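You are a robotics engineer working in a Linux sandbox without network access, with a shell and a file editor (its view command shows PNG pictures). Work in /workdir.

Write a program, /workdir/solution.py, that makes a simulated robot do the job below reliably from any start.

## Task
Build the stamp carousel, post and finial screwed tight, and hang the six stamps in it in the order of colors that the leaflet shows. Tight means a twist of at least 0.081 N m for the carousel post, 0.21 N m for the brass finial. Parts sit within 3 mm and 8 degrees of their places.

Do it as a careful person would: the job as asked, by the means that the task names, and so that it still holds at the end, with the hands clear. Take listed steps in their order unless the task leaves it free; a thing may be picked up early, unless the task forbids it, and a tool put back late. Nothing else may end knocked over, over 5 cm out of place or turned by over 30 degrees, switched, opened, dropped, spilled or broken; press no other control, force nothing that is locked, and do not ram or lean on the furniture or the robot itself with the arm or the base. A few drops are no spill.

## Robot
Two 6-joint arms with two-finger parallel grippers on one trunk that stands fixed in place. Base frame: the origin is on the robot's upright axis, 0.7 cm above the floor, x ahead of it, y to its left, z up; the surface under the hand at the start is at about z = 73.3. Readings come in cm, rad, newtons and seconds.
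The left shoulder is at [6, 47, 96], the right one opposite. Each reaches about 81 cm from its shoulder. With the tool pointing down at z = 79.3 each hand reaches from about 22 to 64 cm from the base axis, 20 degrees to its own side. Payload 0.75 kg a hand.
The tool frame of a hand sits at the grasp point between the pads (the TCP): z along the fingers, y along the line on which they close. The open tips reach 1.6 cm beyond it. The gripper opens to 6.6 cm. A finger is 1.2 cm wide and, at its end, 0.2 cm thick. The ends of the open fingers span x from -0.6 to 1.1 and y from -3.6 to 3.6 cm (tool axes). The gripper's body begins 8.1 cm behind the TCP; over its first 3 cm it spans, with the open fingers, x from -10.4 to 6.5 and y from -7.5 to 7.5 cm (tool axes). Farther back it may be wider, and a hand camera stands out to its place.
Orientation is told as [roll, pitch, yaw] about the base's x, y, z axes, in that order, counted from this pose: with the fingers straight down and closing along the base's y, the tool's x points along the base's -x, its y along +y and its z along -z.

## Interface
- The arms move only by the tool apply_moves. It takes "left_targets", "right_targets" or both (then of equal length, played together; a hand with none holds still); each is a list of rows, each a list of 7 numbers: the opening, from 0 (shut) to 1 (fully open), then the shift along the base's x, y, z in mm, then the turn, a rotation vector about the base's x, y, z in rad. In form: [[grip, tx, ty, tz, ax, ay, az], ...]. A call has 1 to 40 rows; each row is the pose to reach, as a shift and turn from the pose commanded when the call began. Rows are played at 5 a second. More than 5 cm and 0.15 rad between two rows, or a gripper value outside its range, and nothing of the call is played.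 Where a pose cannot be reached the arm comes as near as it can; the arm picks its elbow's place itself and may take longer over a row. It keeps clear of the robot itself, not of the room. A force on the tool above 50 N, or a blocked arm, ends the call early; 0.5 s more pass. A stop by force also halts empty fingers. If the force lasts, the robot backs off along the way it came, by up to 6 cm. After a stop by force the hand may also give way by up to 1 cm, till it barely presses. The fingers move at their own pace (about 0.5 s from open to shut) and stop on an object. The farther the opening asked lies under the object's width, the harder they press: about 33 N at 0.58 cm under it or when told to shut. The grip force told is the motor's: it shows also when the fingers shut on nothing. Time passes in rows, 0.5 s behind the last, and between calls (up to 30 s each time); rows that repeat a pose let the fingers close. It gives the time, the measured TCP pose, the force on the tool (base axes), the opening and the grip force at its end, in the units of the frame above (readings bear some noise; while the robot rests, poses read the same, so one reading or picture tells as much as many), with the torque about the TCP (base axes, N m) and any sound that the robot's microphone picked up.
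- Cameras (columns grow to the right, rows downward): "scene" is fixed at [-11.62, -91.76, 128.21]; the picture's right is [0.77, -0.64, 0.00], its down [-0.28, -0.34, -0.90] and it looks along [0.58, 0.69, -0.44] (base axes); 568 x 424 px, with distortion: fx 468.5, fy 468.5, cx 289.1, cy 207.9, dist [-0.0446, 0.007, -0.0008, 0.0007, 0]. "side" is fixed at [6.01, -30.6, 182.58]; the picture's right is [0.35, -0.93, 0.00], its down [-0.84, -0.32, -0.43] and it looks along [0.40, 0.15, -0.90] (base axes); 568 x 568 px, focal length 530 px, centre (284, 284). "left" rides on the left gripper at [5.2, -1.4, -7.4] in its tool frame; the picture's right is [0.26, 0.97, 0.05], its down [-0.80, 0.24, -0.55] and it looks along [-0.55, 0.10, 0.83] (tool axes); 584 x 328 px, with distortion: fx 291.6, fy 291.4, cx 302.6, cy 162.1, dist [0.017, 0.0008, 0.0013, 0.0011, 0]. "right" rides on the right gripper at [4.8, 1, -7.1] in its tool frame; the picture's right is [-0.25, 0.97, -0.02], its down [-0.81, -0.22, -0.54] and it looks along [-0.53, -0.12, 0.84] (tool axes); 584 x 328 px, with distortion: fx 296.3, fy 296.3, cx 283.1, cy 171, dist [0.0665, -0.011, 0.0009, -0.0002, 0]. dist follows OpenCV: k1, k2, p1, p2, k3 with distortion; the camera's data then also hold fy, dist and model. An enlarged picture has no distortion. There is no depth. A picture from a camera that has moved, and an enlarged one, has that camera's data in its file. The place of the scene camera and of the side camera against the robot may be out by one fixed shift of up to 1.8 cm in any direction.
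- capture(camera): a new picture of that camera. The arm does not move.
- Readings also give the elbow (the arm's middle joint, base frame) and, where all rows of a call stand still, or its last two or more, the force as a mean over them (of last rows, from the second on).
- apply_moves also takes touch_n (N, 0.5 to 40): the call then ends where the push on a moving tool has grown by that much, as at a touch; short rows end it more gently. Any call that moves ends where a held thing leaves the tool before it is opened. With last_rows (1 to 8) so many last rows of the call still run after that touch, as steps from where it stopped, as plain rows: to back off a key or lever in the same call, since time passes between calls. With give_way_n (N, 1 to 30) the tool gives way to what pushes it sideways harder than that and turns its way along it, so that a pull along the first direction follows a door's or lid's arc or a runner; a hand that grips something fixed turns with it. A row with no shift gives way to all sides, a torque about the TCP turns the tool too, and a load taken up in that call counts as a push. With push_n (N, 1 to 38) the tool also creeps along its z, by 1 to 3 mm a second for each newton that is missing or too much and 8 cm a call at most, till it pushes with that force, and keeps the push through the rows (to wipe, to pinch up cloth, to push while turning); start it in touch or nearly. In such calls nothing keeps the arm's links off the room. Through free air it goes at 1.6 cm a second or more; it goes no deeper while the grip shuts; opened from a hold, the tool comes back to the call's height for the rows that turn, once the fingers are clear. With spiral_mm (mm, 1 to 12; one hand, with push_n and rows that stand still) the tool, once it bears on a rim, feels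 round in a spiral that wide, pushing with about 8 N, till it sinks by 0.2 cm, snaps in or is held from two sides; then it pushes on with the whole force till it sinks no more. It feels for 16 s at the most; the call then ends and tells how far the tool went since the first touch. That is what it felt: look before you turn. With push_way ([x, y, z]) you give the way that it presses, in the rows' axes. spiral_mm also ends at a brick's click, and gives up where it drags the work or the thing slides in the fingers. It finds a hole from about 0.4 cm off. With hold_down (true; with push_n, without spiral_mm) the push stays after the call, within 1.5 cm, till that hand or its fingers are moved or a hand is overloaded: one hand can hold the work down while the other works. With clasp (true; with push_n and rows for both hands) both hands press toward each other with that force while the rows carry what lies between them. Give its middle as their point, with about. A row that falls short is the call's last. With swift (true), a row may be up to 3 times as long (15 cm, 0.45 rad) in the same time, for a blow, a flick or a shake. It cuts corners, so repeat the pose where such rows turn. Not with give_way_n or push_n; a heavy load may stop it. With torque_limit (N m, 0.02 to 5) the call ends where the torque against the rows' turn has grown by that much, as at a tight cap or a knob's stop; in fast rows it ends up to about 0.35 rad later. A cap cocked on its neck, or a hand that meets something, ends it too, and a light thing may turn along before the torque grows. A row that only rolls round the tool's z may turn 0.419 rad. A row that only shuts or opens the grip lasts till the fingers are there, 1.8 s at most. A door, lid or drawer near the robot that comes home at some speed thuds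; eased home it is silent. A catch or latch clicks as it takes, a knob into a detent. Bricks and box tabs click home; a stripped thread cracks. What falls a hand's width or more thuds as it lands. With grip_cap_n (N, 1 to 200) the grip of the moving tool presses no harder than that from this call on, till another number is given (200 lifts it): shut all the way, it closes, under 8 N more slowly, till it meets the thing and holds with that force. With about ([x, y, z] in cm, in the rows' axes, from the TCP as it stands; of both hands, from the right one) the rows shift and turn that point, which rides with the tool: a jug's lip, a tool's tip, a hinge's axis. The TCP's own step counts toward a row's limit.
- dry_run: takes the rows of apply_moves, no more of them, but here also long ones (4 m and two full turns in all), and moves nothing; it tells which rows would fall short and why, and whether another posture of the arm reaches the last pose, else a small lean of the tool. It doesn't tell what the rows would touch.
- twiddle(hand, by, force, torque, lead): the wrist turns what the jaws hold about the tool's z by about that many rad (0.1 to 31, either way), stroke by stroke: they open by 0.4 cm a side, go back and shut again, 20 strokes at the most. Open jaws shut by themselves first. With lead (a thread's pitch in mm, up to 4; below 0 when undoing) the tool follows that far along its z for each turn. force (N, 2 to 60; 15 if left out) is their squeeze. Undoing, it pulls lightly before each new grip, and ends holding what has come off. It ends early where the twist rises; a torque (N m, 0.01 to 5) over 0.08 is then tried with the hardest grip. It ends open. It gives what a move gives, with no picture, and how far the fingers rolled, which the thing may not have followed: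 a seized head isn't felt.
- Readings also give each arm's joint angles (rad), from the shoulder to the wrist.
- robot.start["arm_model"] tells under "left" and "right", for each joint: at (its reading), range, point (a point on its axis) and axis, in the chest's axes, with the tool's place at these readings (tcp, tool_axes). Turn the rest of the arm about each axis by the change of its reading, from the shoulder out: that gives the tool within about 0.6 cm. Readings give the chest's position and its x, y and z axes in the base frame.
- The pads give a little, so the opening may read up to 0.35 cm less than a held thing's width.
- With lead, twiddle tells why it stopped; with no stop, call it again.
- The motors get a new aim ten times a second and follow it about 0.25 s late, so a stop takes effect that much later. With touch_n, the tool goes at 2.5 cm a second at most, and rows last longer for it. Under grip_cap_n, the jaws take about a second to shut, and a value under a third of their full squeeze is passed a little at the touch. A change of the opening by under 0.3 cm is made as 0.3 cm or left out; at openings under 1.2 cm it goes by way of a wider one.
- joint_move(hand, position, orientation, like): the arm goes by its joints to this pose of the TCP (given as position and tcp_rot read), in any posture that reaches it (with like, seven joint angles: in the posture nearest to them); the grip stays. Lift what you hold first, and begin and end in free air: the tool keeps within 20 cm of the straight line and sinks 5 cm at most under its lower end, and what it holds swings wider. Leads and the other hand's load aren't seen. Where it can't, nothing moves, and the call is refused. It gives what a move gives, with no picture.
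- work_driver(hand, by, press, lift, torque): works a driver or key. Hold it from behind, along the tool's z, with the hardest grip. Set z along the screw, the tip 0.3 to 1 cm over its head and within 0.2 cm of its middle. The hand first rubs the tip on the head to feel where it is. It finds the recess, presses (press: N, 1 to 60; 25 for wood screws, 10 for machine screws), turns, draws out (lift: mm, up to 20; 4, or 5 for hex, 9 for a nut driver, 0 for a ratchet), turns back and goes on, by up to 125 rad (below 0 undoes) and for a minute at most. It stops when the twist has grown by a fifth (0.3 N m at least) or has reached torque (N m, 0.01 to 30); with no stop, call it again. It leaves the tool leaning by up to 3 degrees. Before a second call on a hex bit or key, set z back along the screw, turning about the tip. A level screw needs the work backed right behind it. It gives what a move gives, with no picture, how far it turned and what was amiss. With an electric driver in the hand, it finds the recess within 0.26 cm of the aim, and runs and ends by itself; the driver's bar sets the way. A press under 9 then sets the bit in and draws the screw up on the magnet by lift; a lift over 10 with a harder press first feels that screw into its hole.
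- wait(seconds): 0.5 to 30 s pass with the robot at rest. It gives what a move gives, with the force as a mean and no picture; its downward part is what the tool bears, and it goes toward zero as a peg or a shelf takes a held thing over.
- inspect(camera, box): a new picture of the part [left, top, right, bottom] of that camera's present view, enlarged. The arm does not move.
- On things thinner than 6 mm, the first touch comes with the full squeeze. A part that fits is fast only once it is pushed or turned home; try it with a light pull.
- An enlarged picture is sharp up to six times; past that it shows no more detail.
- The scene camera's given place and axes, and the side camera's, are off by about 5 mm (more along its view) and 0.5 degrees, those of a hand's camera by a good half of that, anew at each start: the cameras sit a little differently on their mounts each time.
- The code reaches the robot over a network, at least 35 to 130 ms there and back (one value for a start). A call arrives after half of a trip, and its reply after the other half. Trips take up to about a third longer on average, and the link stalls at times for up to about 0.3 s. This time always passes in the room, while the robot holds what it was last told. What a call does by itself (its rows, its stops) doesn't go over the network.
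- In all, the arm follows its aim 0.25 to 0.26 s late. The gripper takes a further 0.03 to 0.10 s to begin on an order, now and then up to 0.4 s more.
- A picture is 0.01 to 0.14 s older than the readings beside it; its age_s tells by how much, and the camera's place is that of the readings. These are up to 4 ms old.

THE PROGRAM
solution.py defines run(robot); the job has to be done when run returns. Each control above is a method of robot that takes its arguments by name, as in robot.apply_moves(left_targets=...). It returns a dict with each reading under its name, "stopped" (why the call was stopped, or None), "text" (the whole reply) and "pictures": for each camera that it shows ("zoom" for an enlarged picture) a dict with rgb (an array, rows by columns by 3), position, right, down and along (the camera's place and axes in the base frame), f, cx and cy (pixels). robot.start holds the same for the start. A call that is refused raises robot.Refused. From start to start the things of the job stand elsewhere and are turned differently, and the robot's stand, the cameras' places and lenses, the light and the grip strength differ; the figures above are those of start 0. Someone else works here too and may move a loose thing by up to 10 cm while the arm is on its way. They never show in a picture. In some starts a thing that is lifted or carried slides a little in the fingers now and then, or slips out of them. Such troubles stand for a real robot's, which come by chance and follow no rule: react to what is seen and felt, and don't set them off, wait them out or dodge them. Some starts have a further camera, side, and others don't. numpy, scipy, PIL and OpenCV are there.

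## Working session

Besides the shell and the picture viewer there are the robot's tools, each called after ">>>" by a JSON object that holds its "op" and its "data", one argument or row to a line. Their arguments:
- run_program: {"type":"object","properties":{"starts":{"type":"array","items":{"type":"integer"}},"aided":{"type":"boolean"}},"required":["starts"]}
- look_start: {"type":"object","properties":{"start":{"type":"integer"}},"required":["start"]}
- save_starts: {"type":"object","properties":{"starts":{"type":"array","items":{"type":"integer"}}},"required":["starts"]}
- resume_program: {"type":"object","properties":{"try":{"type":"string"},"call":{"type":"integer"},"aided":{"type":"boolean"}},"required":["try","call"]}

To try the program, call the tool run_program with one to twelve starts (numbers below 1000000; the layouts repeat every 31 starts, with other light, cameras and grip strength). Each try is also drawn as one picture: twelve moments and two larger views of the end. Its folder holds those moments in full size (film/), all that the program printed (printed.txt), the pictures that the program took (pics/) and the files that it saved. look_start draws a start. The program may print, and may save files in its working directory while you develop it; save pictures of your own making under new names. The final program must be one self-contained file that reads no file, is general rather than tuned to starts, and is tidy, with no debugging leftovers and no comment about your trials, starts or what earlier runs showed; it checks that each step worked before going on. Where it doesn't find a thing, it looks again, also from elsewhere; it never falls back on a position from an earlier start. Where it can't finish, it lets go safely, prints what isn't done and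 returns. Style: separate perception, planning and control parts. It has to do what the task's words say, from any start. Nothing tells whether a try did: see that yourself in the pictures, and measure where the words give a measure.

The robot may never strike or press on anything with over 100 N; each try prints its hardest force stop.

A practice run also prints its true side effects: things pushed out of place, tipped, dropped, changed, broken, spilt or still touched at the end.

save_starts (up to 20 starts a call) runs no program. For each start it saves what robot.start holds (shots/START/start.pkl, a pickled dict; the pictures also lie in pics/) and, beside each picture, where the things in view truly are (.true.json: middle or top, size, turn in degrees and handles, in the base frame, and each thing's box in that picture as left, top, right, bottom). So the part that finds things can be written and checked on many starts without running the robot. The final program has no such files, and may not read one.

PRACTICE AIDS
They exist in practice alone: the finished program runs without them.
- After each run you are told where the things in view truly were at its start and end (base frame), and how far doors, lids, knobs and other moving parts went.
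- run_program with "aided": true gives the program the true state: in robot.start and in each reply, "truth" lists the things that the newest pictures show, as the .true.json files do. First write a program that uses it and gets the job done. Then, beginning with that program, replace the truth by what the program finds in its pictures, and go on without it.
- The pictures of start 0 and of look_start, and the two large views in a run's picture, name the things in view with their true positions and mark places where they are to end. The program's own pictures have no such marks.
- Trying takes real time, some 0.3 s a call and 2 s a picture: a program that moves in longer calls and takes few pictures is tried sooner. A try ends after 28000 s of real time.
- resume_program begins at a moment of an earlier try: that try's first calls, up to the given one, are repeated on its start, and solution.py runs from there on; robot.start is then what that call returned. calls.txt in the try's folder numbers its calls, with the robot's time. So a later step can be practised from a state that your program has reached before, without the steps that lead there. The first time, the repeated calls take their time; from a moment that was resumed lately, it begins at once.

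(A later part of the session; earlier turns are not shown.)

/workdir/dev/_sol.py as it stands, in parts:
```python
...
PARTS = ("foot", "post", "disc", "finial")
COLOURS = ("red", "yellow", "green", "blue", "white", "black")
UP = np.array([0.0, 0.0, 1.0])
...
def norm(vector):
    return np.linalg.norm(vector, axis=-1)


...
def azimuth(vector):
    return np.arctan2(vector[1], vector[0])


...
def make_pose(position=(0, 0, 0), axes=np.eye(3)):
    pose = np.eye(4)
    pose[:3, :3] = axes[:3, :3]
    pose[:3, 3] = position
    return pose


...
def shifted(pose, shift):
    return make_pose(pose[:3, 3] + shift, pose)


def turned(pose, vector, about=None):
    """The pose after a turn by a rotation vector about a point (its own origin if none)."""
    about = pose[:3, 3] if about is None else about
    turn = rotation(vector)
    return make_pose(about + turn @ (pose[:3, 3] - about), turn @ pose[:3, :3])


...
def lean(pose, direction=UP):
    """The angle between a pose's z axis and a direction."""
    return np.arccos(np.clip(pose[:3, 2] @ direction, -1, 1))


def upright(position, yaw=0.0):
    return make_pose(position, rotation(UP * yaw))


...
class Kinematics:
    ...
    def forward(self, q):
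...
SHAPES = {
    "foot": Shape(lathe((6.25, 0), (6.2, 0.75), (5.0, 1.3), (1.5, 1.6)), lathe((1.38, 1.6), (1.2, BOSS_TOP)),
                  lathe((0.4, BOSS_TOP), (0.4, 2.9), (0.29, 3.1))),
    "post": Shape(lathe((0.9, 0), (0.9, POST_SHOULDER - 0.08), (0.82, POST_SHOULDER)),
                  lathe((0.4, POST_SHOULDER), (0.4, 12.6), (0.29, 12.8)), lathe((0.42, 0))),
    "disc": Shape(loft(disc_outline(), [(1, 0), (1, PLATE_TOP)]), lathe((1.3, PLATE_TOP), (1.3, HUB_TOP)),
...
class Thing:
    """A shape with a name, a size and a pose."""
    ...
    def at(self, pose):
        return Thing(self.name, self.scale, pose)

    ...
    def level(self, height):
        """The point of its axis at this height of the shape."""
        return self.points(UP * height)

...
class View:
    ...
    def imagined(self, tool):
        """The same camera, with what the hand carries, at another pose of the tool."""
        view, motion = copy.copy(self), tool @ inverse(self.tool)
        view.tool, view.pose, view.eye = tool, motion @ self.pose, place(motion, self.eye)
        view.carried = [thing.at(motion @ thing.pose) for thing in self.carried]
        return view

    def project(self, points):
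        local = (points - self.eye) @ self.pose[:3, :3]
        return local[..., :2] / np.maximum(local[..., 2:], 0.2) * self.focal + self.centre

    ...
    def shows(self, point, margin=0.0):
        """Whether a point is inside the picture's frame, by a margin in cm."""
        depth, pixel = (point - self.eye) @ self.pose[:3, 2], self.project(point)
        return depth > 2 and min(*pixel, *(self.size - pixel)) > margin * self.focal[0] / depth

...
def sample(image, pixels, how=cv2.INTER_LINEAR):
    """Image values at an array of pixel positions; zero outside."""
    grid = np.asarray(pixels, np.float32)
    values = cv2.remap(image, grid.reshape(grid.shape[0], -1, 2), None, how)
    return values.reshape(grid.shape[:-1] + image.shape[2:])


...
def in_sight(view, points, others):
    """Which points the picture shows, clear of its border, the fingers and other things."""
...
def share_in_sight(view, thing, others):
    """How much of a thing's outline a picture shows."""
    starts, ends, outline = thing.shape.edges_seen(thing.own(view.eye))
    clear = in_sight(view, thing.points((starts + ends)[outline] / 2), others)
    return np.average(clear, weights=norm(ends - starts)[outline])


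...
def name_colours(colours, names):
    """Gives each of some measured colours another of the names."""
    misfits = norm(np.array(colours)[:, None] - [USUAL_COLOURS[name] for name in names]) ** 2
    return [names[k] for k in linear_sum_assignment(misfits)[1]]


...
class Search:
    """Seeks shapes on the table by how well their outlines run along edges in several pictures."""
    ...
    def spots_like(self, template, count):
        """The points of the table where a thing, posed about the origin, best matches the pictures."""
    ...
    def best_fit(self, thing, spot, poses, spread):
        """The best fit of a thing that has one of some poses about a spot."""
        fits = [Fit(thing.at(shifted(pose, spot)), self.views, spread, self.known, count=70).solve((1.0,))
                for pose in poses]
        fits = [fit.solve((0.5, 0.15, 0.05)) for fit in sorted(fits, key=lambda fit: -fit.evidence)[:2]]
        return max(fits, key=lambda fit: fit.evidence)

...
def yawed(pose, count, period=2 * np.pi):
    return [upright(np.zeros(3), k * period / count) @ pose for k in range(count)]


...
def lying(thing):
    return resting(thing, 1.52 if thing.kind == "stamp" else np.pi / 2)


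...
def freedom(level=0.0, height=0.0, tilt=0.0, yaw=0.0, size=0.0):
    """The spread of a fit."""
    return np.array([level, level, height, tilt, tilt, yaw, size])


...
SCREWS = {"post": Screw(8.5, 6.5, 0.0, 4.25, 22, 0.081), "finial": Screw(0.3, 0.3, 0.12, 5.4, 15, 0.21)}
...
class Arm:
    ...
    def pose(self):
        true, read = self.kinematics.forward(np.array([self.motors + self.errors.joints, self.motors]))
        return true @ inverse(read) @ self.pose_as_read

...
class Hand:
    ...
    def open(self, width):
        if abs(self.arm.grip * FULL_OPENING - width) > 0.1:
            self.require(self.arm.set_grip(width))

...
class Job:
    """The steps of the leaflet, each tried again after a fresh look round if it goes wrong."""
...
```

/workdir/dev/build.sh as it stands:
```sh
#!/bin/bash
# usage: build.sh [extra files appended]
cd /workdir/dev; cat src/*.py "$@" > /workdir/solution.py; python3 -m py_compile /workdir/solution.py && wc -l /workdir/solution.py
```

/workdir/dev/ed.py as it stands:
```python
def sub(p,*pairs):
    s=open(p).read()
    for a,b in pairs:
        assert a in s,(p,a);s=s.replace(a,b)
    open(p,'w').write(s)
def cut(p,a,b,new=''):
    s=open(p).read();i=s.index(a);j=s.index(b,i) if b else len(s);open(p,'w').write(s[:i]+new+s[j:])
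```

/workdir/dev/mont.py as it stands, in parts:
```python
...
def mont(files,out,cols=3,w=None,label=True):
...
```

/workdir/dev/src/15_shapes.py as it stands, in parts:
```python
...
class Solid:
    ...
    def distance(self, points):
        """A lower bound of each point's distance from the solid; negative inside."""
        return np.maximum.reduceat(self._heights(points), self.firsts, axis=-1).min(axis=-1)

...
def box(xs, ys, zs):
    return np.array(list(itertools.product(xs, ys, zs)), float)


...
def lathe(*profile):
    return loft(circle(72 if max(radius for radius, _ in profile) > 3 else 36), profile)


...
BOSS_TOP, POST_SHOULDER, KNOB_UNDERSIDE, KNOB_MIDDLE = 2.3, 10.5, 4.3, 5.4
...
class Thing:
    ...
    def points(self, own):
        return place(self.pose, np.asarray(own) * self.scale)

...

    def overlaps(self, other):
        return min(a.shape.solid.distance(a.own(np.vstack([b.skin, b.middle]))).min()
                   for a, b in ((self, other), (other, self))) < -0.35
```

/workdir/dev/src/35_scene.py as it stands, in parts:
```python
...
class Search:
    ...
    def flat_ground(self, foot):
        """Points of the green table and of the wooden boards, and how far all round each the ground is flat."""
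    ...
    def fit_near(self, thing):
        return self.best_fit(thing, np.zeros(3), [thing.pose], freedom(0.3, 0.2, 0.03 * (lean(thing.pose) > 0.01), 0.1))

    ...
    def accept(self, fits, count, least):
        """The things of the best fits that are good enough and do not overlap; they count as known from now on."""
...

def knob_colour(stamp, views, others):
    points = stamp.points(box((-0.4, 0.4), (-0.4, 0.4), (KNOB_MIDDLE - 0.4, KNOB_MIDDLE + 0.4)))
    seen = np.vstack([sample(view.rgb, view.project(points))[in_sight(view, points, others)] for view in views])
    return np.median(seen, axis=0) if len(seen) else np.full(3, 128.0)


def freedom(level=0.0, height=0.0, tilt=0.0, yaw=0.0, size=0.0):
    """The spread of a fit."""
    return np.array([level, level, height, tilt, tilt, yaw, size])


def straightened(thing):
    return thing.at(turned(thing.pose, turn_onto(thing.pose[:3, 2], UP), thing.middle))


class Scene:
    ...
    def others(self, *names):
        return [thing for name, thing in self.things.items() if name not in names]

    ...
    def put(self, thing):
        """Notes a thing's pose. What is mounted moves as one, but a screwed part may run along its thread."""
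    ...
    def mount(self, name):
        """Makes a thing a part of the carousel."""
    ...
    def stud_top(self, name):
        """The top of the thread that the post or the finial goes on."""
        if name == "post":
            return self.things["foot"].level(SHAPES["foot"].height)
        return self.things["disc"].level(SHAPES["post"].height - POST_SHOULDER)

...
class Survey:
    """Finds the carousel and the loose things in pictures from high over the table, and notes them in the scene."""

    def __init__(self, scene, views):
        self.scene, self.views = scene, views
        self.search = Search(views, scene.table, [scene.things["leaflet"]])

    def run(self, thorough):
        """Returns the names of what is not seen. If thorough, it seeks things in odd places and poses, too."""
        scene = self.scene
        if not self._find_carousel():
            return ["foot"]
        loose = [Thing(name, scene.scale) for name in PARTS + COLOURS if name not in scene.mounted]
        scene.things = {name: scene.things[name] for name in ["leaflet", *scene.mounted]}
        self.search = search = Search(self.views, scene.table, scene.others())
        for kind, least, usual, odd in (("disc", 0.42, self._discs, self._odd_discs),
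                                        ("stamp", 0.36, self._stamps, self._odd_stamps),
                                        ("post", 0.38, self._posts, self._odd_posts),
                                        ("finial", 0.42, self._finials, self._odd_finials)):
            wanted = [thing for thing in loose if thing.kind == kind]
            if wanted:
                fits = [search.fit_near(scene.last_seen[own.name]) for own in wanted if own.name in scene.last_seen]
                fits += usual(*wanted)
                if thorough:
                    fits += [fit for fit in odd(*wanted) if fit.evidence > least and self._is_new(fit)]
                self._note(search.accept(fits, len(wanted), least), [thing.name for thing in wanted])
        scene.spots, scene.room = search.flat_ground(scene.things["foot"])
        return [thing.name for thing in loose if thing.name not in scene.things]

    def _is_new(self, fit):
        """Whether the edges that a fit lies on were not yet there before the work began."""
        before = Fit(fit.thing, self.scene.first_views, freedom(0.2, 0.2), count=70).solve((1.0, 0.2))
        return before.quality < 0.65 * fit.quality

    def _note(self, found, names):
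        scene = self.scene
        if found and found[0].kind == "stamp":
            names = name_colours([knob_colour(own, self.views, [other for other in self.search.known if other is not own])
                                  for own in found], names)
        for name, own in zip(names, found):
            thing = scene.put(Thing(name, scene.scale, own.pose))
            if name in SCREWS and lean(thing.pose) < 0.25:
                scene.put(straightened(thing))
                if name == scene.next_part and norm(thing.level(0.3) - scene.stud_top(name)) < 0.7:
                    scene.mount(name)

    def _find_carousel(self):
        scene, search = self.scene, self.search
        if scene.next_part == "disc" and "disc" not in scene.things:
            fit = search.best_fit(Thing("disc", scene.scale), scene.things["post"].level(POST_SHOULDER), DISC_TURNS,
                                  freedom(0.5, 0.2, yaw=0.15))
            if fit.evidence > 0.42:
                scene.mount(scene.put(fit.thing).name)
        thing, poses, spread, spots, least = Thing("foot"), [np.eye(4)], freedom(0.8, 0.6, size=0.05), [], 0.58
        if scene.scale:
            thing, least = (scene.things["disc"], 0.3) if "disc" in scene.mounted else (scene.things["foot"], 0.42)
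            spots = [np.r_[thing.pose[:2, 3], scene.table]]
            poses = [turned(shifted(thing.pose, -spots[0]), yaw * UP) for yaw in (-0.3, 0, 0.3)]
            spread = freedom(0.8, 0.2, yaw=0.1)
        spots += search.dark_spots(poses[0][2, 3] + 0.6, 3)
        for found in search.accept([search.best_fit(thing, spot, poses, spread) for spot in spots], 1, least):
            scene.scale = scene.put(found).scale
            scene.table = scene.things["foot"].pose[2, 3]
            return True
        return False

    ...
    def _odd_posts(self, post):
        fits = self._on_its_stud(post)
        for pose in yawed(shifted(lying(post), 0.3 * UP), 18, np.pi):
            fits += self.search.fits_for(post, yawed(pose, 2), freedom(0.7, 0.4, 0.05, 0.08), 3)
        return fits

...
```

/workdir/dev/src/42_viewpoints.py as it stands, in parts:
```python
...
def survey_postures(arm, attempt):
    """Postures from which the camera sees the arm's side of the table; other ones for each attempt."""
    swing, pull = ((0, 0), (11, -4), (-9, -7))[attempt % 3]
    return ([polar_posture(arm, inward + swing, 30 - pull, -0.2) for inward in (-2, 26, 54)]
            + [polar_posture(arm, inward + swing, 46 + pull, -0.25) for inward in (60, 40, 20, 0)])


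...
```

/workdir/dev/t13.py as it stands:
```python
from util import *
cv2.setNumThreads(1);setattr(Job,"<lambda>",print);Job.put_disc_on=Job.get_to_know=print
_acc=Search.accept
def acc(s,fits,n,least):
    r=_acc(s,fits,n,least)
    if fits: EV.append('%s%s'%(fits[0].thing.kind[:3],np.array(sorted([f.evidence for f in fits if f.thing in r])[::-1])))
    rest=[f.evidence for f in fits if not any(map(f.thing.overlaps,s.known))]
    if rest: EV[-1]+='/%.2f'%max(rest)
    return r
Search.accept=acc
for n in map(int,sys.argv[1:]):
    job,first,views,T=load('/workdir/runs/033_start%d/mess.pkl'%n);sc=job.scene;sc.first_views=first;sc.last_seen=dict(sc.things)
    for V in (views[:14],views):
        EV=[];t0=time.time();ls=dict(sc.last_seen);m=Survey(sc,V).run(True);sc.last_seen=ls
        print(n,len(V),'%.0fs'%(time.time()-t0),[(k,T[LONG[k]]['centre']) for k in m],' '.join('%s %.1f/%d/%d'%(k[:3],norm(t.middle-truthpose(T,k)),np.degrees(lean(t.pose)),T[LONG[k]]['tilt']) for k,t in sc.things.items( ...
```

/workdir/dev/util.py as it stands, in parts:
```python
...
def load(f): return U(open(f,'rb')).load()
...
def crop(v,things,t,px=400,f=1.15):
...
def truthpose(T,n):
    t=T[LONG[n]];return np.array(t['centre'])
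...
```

```bash
cat /tmp/a.txt /tmp/b.txt
```

```text
12 14 68s [('yellow', [18.9, -9.7, 5.7])] foo 0.6/0/0 dis 0.9/0/0 blu 0.7/86/87 whi 0.8/0/0 red 0.4/0/0 bla 0.2/0/0 gre 0.5/88/91 pos 1.2/89/90 fin 1.0/0/180
     foo[0.8]/0.80 dis[0.77]/0.12 sta[0.56 0.5  0.5  0.48 0.41]/0.20 pos[0.42]/0.27 fin[0.61]
12 28 146s [] foo 0.6/0/0 dis 0.8/0/0 yel 78.4/86/87 whi 0.8/0/0 bla 0.3/0/0 red 0.4/0/0 blu 0.9/93/87 gre 0.4/93/91 pos 1.0/91/90 fin 0.9/0/180
     foo[0.85]/0.85 dis[0.79]/0.09 sta[0.58 0.49 0.49 0.48 0.44 0.42]/0.19 pos[0.43]/0.27 fin[0.67]/0.21
15 14 69s [('blue', [12.4, 36.2, 1.1])] foo 0.6/0/0 dis 0.5/0/0 whi 0.6/87/87 yel 0.5/86/87 bla 0.6/0/0 red 0.5/0/0 gre 0.6/91/96 pos 0.8/90/90 fin 0.6/18/0
     foo[0.68]/0.68 dis[0.67]/0.01 sta[0.63 0.57 0.57 0.48 0.37]/0.27 pos[0.53]/0.21 fin[0.53]
15 28 134s [('green', [41.0, -7.9, 74.9]), ('blue', [12.4, 36.2, 1.1])] foo 0.6/0/0 dis 0.5/0/0 whi 0.6/87/87 yel 0.5/87/87 bla 0.5/0/0 red 0.5/0/0 pos 0.6/89/90 fin 0.5/0/0
     foo[0.7]/0.70 dis[0.69]/0.06 sta[0.63 0.58 0.5  0.45]/0.26 pos[0.51]/0.19 fin[0.6]/0.21
16 14 63s [] foo 0.3/0/0 dis 0.4/0/0 yel 0.2/102/103 red 0.2/87/87 bla 0.3/0/0 blu 0.2/86/87 gre 0.2/0/0 whi 0.2/0/0 pos 0.6/88/90 fin 0.4/0/0
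     foo[0.84]/0.84 dis[0.73]/0.12 sta[0.68 0.66 0.61 0.6  0.57 0.56]/0.40 pos[0.44]/0.15 fin[0.8]
16 28 126s [] foo 0.3/0/0 dis 0.5/0/0 red 0.2/87/87 yel 0.3/102/103 bla 0.3/0/0 blu 0.3/86/87 whi 0.2/0/0 gre 0.2/0/0 pos 0.6/88/90 fin 0.4/0/0
     foo[0.86]/0.86 dis[0.78]/0.02 sta[0.69 0.68 0.65 0.62 0.62 0.58]/0.37 pos[0.44]/0.23 fin[0.81]
20 14 68s [('post', [48.3, -19.5, 74.5])] foo 0.6/0/0 dis 1.1/0/0 red 0.6/86/87 yel 0.8/87/87 whi 0.8/85/87 blu 0.6/0/0 bla 0.5/0/0 gre 0.4/0/0 fin 1.1/0/0
     foo[0.72]/0.72 dis[0.76]/0.04 sta[0.61 0.59 0.57 0.55 0.46 0.38]/0.38 pos[]/0.17 fin[0.72]/0.21
20 28 140s [('post', [48.3, -19.5, 74.5])] foo 0.6/0/0 dis 1.1/0/0 yel 0.8/87/87 red 0.6/86/87 whi 0.8/85/87 blu 0.6/0/0 gre 0.4/0/0 bla 0.6/0/0 fin 1.1/0/0
     foo[0.76]/0.76 dis[0.79]/0.10 sta[0.63 0.62 0.58 0.58 0.46 0.45]/0.39 pos[]/0.31 fin[0.75]
22 14 65s [('post', [47.1, -12.0, 74.2]), ('yellow', [28.4, 18.5, 0.5])] foo 0.4/0/0 dis 0.3/0/0 whi 0.3/0/0 bla 0.3/87/87 blu 0.3/0/0 red 0.3/0/0 gre 0.3/67/67 fin 0.4/84/90
     foo[0.77]/0.77 dis[0.8]/0.03 sta[0.62 0.56 0.56 0.52 0.5 ]/0.24 pos[]/0.15 fin[0.46]
22 28 140s [] foo 0.4/0/0 dis 0.3/0/0 blu 0.3/0/0 yel 75.3/86/87 whi 0.3/0/0 bla 19.4/67/87 red 0.3/0/0 gre 19.2/102/67 pos 0.8/87/90 fin 0.4/84/90
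     foo[0.81]/0.81 dis[0.83]/0.02 sta[0.6  0.58 0.52 0.51 0.5  0.43]/0.27 pos[0.39]/0.28 fin[0.49]
```

```bash
cd /workdir/dev && cat mont.py && cat > t14.py <<'EOF'
from util import *
setattr(Job,"<lambda>",print);Job.put_disc_on=Job.get_to_know=print
IM=[]
for n,k in ((12,'finial'),(20,'post'),(22,'post')):
    job,first,views,T=load('/workdir/runs/033_start%d/mess.pkl'%n);c=truthpose(T,k);t=Thing(k,1,make_pose(c-SHAPES[k].height/2*UP))
    V=[v for v in views if v.shows(c,20)];V=sorted(V,key=lambda v:norm(v.eye-c))[:8:2]
    IM+=[crop(v,[],t,260,1.4 if k=='post' else 2.2) for v in V]
mont(IM,'../view/a.png',4)
EOF
python3 t14.py
```

```text
import sys,cv2,numpy as np,os
def mont(files,out,cols=3,w=None,label=True):
    ims=[cv2.imread(f) if isinstance(f,str) else f for f in files]
    if w: ims=[cv2.resize(i,(w,int(i.shape[0]*w/i.shape[1])),interpolation=cv2.INTER_AREA if w<i.shape[1] else cv2.INTER_CUBIC) for i in ims]
    H=max(i.shape[0] for i in ims);W=max(i.shape[1] for i in ims)
    rows=(len(ims)+cols-1)//cols
    M=np.zeros((rows*H,min(cols,len(ims))*W,3),np.uint8)
    for k,i in enumerate(ims):
        i=i.copy()
        if label and isinstance(files[k],str): cv2.putText(i,os.path.basename(files[k])[:-4],(3,12),0,0.42,(255,0,255),1)
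        M[k//cols*H:k//cols*H+i.shape[0],k%cols*W:k%cols*W+i.shape[1]]=i
    cv2.imwrite(out,M)
if __name__=='__main__':
    mont(sys.argv[4:],sys.argv[1],int(sys.argv[2]),int(sys.argv[3]) or None)
```

View /workdir/view/a.png

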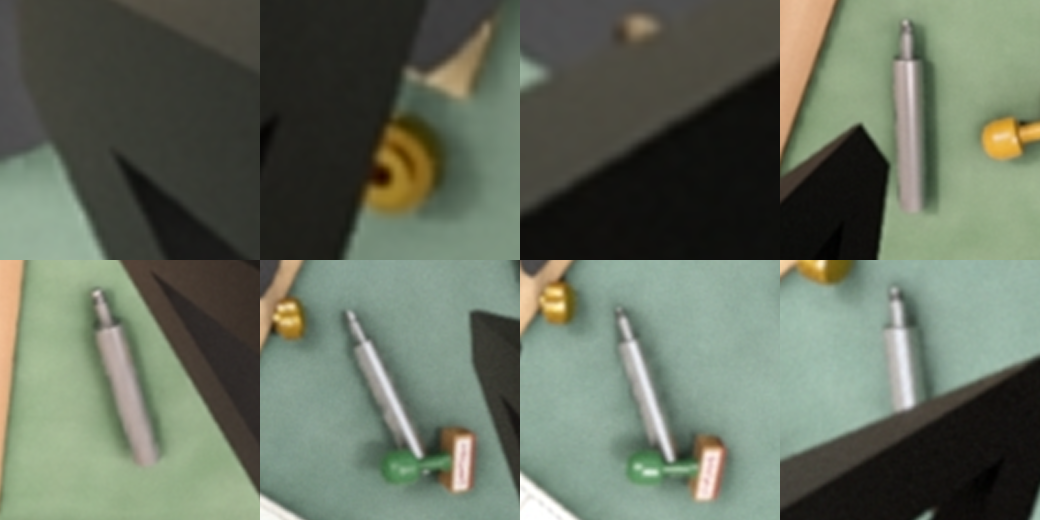

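```bash
cd /workdir/dev && cat src/42_viewpoints.py && cat > t15.py <<'EOF'
from util import *
setattr(Job,"<lambda>",print);Job.put_disc_on=Job.get_to_know=print
job,first,views,T=load('/workdir/runs/033_start20/mess.pkl');z=job.scene.table
for turn in range(3):
    V=[views[0 if a.side=='left' else -1].imagined(a.kinematics.forward(q)) for a in job.arms for q in survey_postures(a,turn)]
    print(turn,len(V))
    for x in range(78,16,-8):
        P=np.array([[x,y,z+1] for y in range(60,-61,-6)],float)
        print(x,' '.join('%d'%c for c in sum(in_sight(v,P,[])*(norm(P-v.eye)<55) for v in V)))
import json
X={}
for n in range(31):
    for f in glob.glob('/workdir/shots/%d/pics/*.true.json'%n)+glob.glob('/workdir/shots/%d/*.true.json'%n):
        d=json.load(open(f));d=d['things'] if isinstance(d,dict) else d
        for t in d: X.setdefault(t['name'].split()[-1],{})[n,t['name']]=t['centre']
for k,v in X.items(): v=np.array(list(v.values()));print(k,len(v),v.min(0),v.max(0))
EOF
python3 t15.py
```

```text
# ======================================================================================
# Planning: where to look from
# ======================================================================================

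def polar_posture(arm, inward, radius, tilt):
    """A posture high over the table, swung `inward` degrees toward the other arm."""
    yaw = -OUTWARD[arm.side] * np.radians(inward)
    return arm.kinematics.solve(make_pose(arm.kinematics.shoulder + radius * heading(yaw) + 8 * UP,
                                          tool_axes(yaw, tilt)))


def rest_posture(arm):
    return polar_posture(arm, -5, 26, 0.1)


def survey_postures(arm, attempt):
    """Postures from which the camera sees the arm's side of the table; other ones for each attempt."""
    swing, pull = ((0, 0), (11, -4), (-9, -7))[attempt % 3]
    return ([polar_posture(arm, inward + swing, 30 - pull, -0.2) for inward in (-2, 26, 54)]
            + [polar_posture(arm, inward + swing, 46 + pull, -0.25) for inward in (60, 40, 20, 0)])


def leaflet_postures(arm, spot, count, attempt=0):
    """Postures, as unlike each other as can be, from which the camera looks at a spot; in a short order."""
    dice = np.random.default_rng(attempt)
    eyes = dice.uniform([22, -8, 100], [44, 35, 120], (2000, 3)) * [1, OUTWARD[arm.side], 1]
    along = unit(spot + dice.uniform(-4, 4, eyes.shape) - eyes)
    right = unit(np.cross(UP, along))
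    cameras = np.tile(np.eye(4), (len(eyes), 1, 1))
    cameras[:, :3, 3] = eyes
    cameras[:, :3, :3] = (np.dstack([right, np.cross(along, right), along])
                          @ axis_turns(2, dice.uniform(-1.6, 1.6, len(eyes))) @ rotation([-0.12, 0, 0]))
    tools = cameras @ inverse(arm.mount)
    postures = arm.kinematics.solve(tools)
    lowest = (tools[:, 2, :3] @ hand_solid(FULL_OPENING).corners.T).min(axis=1) + tools[:, 2, 3]
    postures = postures[(arm.kinematics.slack(postures) > 0.05) & (postures[:, 4] > 0.3)
                        & (lowest > arm.kinematics.shoulder[2]) & (tools[:, 0, 3] < min(spot[0] - 14, 50))]
    chosen = [rest_posture(arm)]
    for _ in range(count):
        gaps = norm((postures[:, None] - np.array(chosen)) * [2, 1, 1, 1, 1, 1]).min(axis=1)
        chosen.append(postures[gaps.argmax()])
    for k in range(1, count):
        chosen[k:] = sorted(chosen[k:], key=lambda posture, last=chosen[k - 1]: norm(posture - last))
    return chosen[1:]


0 14
78 1 1 1 2 2 1 1 1 1 0 0 0 1 1 1 1 1 2 1 1 1
70 1 2 2 3 3 1 1 2 2 1 2 1 1 2 1 1 1 3 2 2 1
62 3 3 3 5 4 2 3 4 2 3 3 3 2 4 4 2 3 5 3 3 3
54 4 3 4 6 5 5 5 5 4 4 4 4 5 6 5 5 6 6 4 3 4
46 4 4 5 5 4 5 6 7 5 5 7 5 5 7 7 4 5 6 6 6 4
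38 2 2 3 3 3 3 6 4 4 4 4 4 4 4 5 5 4 3 3 3 3
30 1 1 0 1 2 2 2 2 4 6 8 7 6 4 2 2 2 3 2 2 2
22 0 0 0 0 0 0 1 1 1 2 2 1 1 1 1 1 0 0 0 0 0
1 14
78 0 1 1 1 1 1 1 0 0 0 0 0 0 0 1 1 1 1 1 1 0
70 1 2 2 2 2 3 3 1 1 1 0 1 1 1 1 3 2 2 2 2 1
62 0 2 4 2 3 5 2 2 2 3 3 3 3 2 2 5 3 2 3 3 1
54 2 4 4 5 3 6 4 3 5 4 4 3 5 3 3 4 4 4 4 4 2
46 4 4 4 5 6 6 6 6 8 6 5 7 7 6 6 6 6 6 5 4 4
38 1 1 2 2 4 5 6 7 8 6 6 7 8 7 6 6 5 6 4 4 3
30 0 0 0 0 0 2 3 6 6 7 6 5 6 6 5 2 2 1 1 1 1
22 0 0 0 0 0 0 2 2 5 7 8 6 6 4 2 0 0 0 0 0 0
2 14
78 1 2 2 1 1 1 0 0 0 0 0 0 0 0 0 1 1 1 2 2 1
70 2 3 4 2 2 3 3 2 1 0 0 0 1 2 3 3 3 2 3 3 3
62 2 4 4 3 3 3 3 3 3 3 4 3 3 2 2 3 4 3 3 4 2
54 5 4 6 5 6 6 3 2 3 5 4 4 3 3 4 5 7 4 5 4 4
46 5 5 7 7 7 5 4 4 5 4 4 5 5 4 4 5 7 7 7 6 5
38 4 4 2 3 5 5 4 4 3 4 3 4 4 4 5 5 5 5 7 5 5
30 0 0 0 0 0 0 2 3 3 3 2 1 3 3 3 2 0 0 0 0 2
22 0 0 0 0 0 0 0 0 2 2 2 2 2 1 0 0 0 0 0 0 0
foot 31 [ 39.4 -23.3  74.7] [53.1  4.  76.4]
disc 31 [ 33.2 -59.5  74.6] [ 67.  -18.7  76.2]
stamp 186 [19.5 -2.6 74.4] [69.1 45.3 78.8]
post 31 [ 27.3 -43.5  80.1] [ 50.  -20.7  82. ]
finial 31 [ 27.8 -55.8  74.2] [ 69.6 -22.1  76.4]
board 55 [ 36.3 -51.5  73.6] [58.6 36.  75.5]
leaflet 19 [ 63.5 -17.2  86.5] [78.1 10.9 88. ]
```

```bash
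cd /workdir/dev && cat > t16.py <<'EOF'
from util import *
cv2.setNumThreads(1);setattr(Job,"<lambda>",print);Job.put_disc_on=Job.get_to_know=print
SC=[];_p=_sol.peaks
_sol.peaks=lambda s,*a:(SC.append(s),_p(s,*a))[1]
IM=[]
for n in (20,22,12):
    job,first,views,T=load('/workdir/runs/033_start%d/mess.pkl'%n);sc=job.scene;c=truthpose(T,'post');post=Thing('post',sc.scale)
    S=Search(views[:14],sc.table,[sc.things['leaflet'],sc.things['foot']])
    P=[shifted(p,-post.at(p).middle) for p in yawed(lying(post),36)]
    f=S.best_fit(post,c,P,freedom(.7,.4,.05,.08));print(n,f.quality,f.seen,f.thing.middle-c)
    g=f.thing.level(7.3);a=azimuth(f.thing.pose[:3,2])-azimuth(lying(post)[:3,2])
    for d in (0,.04,.087):
        S.spots_like(post.at(shifted(upright(np.zeros(3),a+d)@lying(post),.3*UP)),3);i,j=((g[:2]-S.CORNER)/.3).round().astype(int);s=SC[-1]
        print('   ',d,s[i-4:i+5,j-4:j+5].max(),np.array([s[i,j] for i,j in _p(s,6,8)]))
    V=[v for v in S.views if share_in_sight(v,f.thing,[])>.6][:4];IM+=[crop(v,[f.thing],f.thing,300,1.1) for v in V]
mont(IM[:8],'../view/a.png',4)
EOF
OMP_NUM_THREADS=1 python3 t16.py
```

```text
Traceback (most recent call last):
  File "/workdir/dev/t16.py", line 3, in <module>
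    SC=[];_p=_sol.peaks
             ^^^^
NameError: name '_sol' is not defined
```

View /workdir/view/a.png

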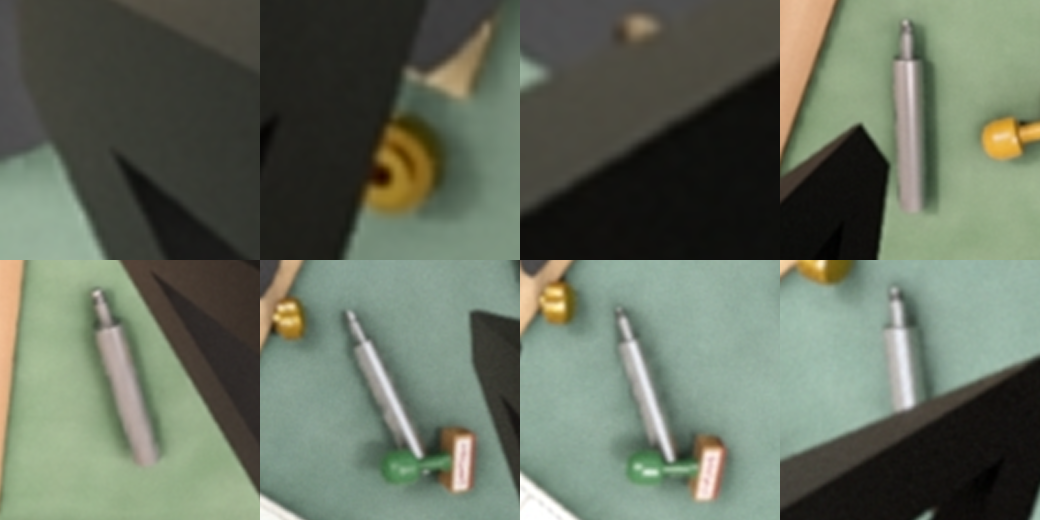

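```bash
cd /workdir/dev && sed -i '1a import _sol' t16.py && OMP_NUM_THREADS=1 python3 t16.py
```

```text
20 0.34283585674994815 6.98067488067488 [-0.46 -0.37 -0.59]
    0 0.52921593 [0.53 0.3  0.18 0.18 0.18 0.18 0.16 0.14]
    0.04 0.5332427 [0.53 0.31 0.17 0.17 0.16 0.16 0.14 0.14]
    0.087 0.5058183 [0.51 0.32 0.16 0.15 0.14 0.14 0.13 0.13]
22 0.37218296431466896 5.698390151515151 [ 0.06 -1.31  0.2 ]
    0 0.36482993 [0.37 0.16 0.15 0.14 0.14 0.14 0.14 0.14]
    0.04 0.35529706 [0.36 0.18 0.17 0.15 0.15 0.15 0.14 0.14]
    0.087 0.33960232 [0.35 0.19 0.16 0.16 0.15 0.15 0.15 0.15]
12 0.41973516132756855 5.55828373015873 [ 0.93  0.1  -0.14]
    0 0.51341736 [0.51 0.16 0.16 0.16 0.16 0.15 0.15 0.15]
    0.04 0.49746385 [0.5  0.16 0.16 0.15 0.15 0.14 0.13 0.12]
    0.087 0.48024923 [0.48 0.17 0.16 0.14 0.13 0.13 0.13 0.13]
```

View /workdir/view/a.png

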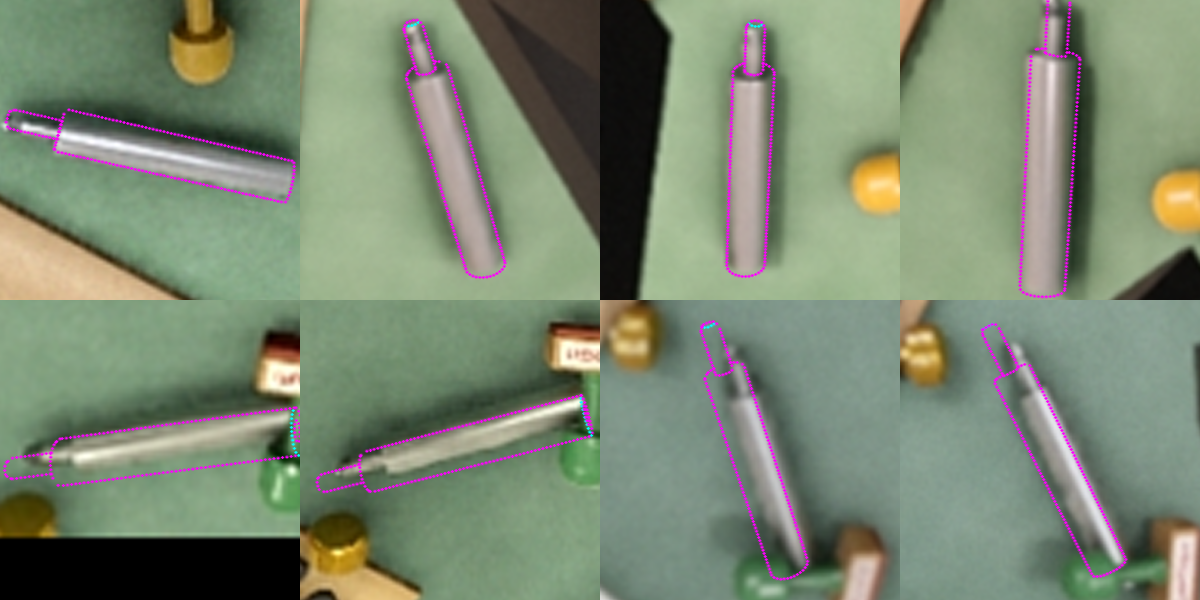

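```bash
cd /workdir/dev && cat > /tmp/e2.py <<'EOF'
import sys;sys.path.insert(0,'/workdir/dev')
from ed import *
p='/workdir/dev/src/35_scene.py'
cut(p,'def knob_colour','def freedom','''def colour_at(points, views, others):
    seen = np.vstack([sample(view.rgb, view.project(points))[in_sight(view, points, others)] for view in views])
    return np.median(seen, axis=0) if len(seen) else np.full(3, 128.0)


''')
cut(p,'        loose = [Thing(name, scene.scale) for name in PARTS','    def _is_new','''        loose = [Thing(name, scene.scale) for name in PARTS + COLOURS if name not in scene.mounted]
        scene.things = {name: scene.things[name] for name in ["leaflet", *scene.mounted]}
        self.search = search = Search(self.views, scene.table, scene.others())
        rounds = []
        for kind, usual, odd in (("disc", self._discs, self._odd_discs), ("stamp", self._stamps, self._odd_stamps),
                                 ("post", self._posts, self._odd_posts), ("finial", self._finials, self._odd_finials)):
            wanted = [thing for thing in loose if thing.kind == kind]
            if wanted:
                fits = [search.fit_near(scene.last_seen[own.name]) for own in wanted if own.name in scene.last_seen]
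                fits += usual(*wanted)
                if thorough:
                    fits += [fit for fit in odd(*wanted) if fit.evidence > self.FAINT[kind] and self._is_new(fit)]
                rounds.append((wanted, fits, search.accept(fits, len(wanted), self.PLAIN)))
        for wanted, fits, found in rounds:
            found += search.accept(fits, len(wanted) - len(found), self.FAINT[wanted[0].kind] + 0.05 * (not thorough))
            self._note(found, [thing.name for thing in wanted])
        scene.spots, scene.room = search.flat_ground(scene.things["foot"])
        return [thing.name for thing in loose if thing.name not in scene.things]

''')
cut(p,'    def _note','    def _find_carousel','''    def _colour(self, thing, points):
        return colour_at(points, self.views, [other for other in self.search.known if other is not thing])

    def _true_end_up(self, finial):
        """The pose of a finial that stands on one of its ends: a dark spot on top is its bore."""
        half = finial.shape.height * finial.scale / 2 * UP
        spot, ring = (self._colour(finial, finial.middle + half + lathe((radius, 0))[0]).sum() for radius in (0.12, 0.7))
        return turned(make_pose(finial.middle - half), [np.pi * (spot < 0.6 * ring), 0, 0], finial.middle)

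    def _note(self, found, names):
        scene = self.scene
        if found and found[0].kind == "stamp":
            knob = box((-0.4, 0.4), (-0.4, 0.4), (KNOB_MIDDLE - 0.4, KNOB_MIDDLE + 0.4))
            names = name_colours([self._colour(own, own.points(knob)) for own in found], names)
        for name, own in zip(names, found):
            on_end = name == "finial" and abs(own.pose[2, 2]) > 0.85
            thing = scene.put(Thing(name, scene.scale, self._true_end_up(own) if on_end else own.pose))
            if name in SCREWS and lean(thing.pose) < 0.25:
                scene.put(straightened(thing))
                if name == scene.next_part and norm(thing.level(0.3) - scene.stud_top(name)) < 0.7:
                    scene.mount(name)

''')
sub(p,('''and notes them in the scene."""

''','''and notes them in the scene."""

    PLAIN = 0.45        # evidence with which a fit is taken at once; fainter ones get what is left over
    FAINT = {"disc": 0.37, "stamp": 0.31, "post": 0.29, "finial": 0.37}

'''),('freedom(0.7, 0.4, 0.05, 0.08), 3)','freedom(0.5, 0.3, 0.04, 0.08), 2)'))
sub('/workdir/dev/src/15_shapes.py',('''        return min(a.shape.solid.distance(a.own(np.vstack([b.skin, b.middle]))).min()
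''','''        return min(a.shape.solid.distance(a.own(np.vstack([b.skin, b.points(b.shape.skin * UP)]))).min()
'''))
EOF
python3 /tmp/e2.py && ./build.sh h_log.py h2.py && sed -i 's/for V in (views\[:14\],views):/for V in (views[:14],):/' t13.py && sed -i 's/^for n in map/_c=Survey._colour;Survey._colour=lambda s,t,p:(lambda r:(t.kind=="finial" and EV.append(int(r.sum())),r)[1])(_c(s,t,p))\nfor n in map/' t13.py; export OMP_NUM_THREADS=1 OPENBLAS_NUM_THREADS=1; python3 -c "import util"; (python3 t13.py 12 15 16 > /tmp/a.txt 2>&1 & python3 t13.py 20 22 > /tmp/b.txt 2>&1; wait); cat /tmp/a.txt /tmp/b.txt
```

```text
2453 /workdir/solution.py
12 14 66s [('yellow', [18.9, -9.7, 5.7])] foo 0.6/0/0 dis 0.9/0/0 blu 0.7/86/87 whi 0.8/0/0 red 0.4/0/0 bla 0.2/0/0 gre 0.5/88/91 pos 1.2/89/90 fin 1.0/180/180
     foo[0.8]/0.23 dis[0.77]/0.77 sta[0.56 0.5  0.5  0.48]/0.41 pos[]/0.42 fin[0.61]/0.41 dis[]/0.77 sta[0.41]/0.20 pos[0.42]/0.27 fin[] 82 353
15 14 66s [('blue', [12.4, 36.2, 1.1])] foo 0.6/0/0 dis 0.5/0/0 whi 0.6/87/87 yel 0.5/86/87 bla 0.6/0/0 red 0.5/0/0 gre 0.6/91/96 pos 0.6/89/90 fin 0.6/0/0
     foo[0.68]/0.22 dis[0.67]/0.67 sta[0.63 0.57 0.57 0.48]/0.37 pos[0.5]/0.21 fin[0.56]/0.29 dis[]/0.67 sta[0.37]/0.27 pos[]/0.21 fin[] 286 284
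16 14 65s [] foo 0.3/0/0 dis 0.4/0/0 yel 0.2/102/103 red 0.2/87/87 bla 0.3/0/0 blu 0.2/86/87 gre 0.2/0/0 whi 0.2/0/0 pos 0.6/89/90 fin 0.4/0/0
     foo[0.84]/0.27 dis[0.73]/0.73 sta[0.68 0.66 0.61 0.6  0.57 0.56]/0.28 pos[0.46]/0.15 fin[0.8] dis[]/0.73 sta[]/0.28 pos[]/0.15 fin[] 347 361
20 14 66s [] foo 0.6/0/0 dis 1.1/0/0 red 0.6/86/87 yel 0.8/87/87 whi 0.8/85/87 blu 0.6/0/0 bla 0.5/0/0 gre 0.4/0/0 pos 0.7/92/90 fin 1.1/0/0
     foo[0.72]/0.22 dis[0.76]/0.76 sta[0.61 0.59 0.57 0.55 0.46]/0.38 pos[]/0.33 fin[0.72]/0.21 dis[]/0.76 sta[0.38]/0.30 pos[0.33]/0.17 fin[]/0.21 333 340
22 14 64s [('yellow', [28.4, 18.5, 0.5])] foo 0.4/0/0 dis 0.3/0/0 whi 0.3/0/0 bla 0.3/87/87 blu 0.3/0/0 red 0.3/0/0 gre 0.3/67/67 pos 0.8/88/90 fin 0.4/84/90
     foo[0.77]/0.27 dis[0.8]/0.80 sta[0.62 0.56 0.56 0.52 0.5 ]/0.24 pos[]/0.36 fin[0.46] dis[]/0.80 sta[]/0.16 pos[0.36]/0.15 fin[]
```

```bash
cd /workdir/dev && cat > /tmp/e3.py <<'EOF'
import sys;sys.path.insert(0,'/workdir/dev')
from ed import *
cut('/workdir/dev/src/15_shapes.py','    def overlaps',None,'''    def depth_in(self, other):
        axis = np.linspace(self.level(0), self.level(self.shape.height), 13)
        return -other.shape.solid.distance(other.own(np.vstack([self.skin, axis]))).min()

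    def overlaps(self, other):
        return max(self.depth_in(other), other.depth_in(self)) > 0.55


''')
EOF
python3 /tmp/e3.py && ./build.sh h_log.py h2.py
```

```text
2456 /workdir/solution.py
```

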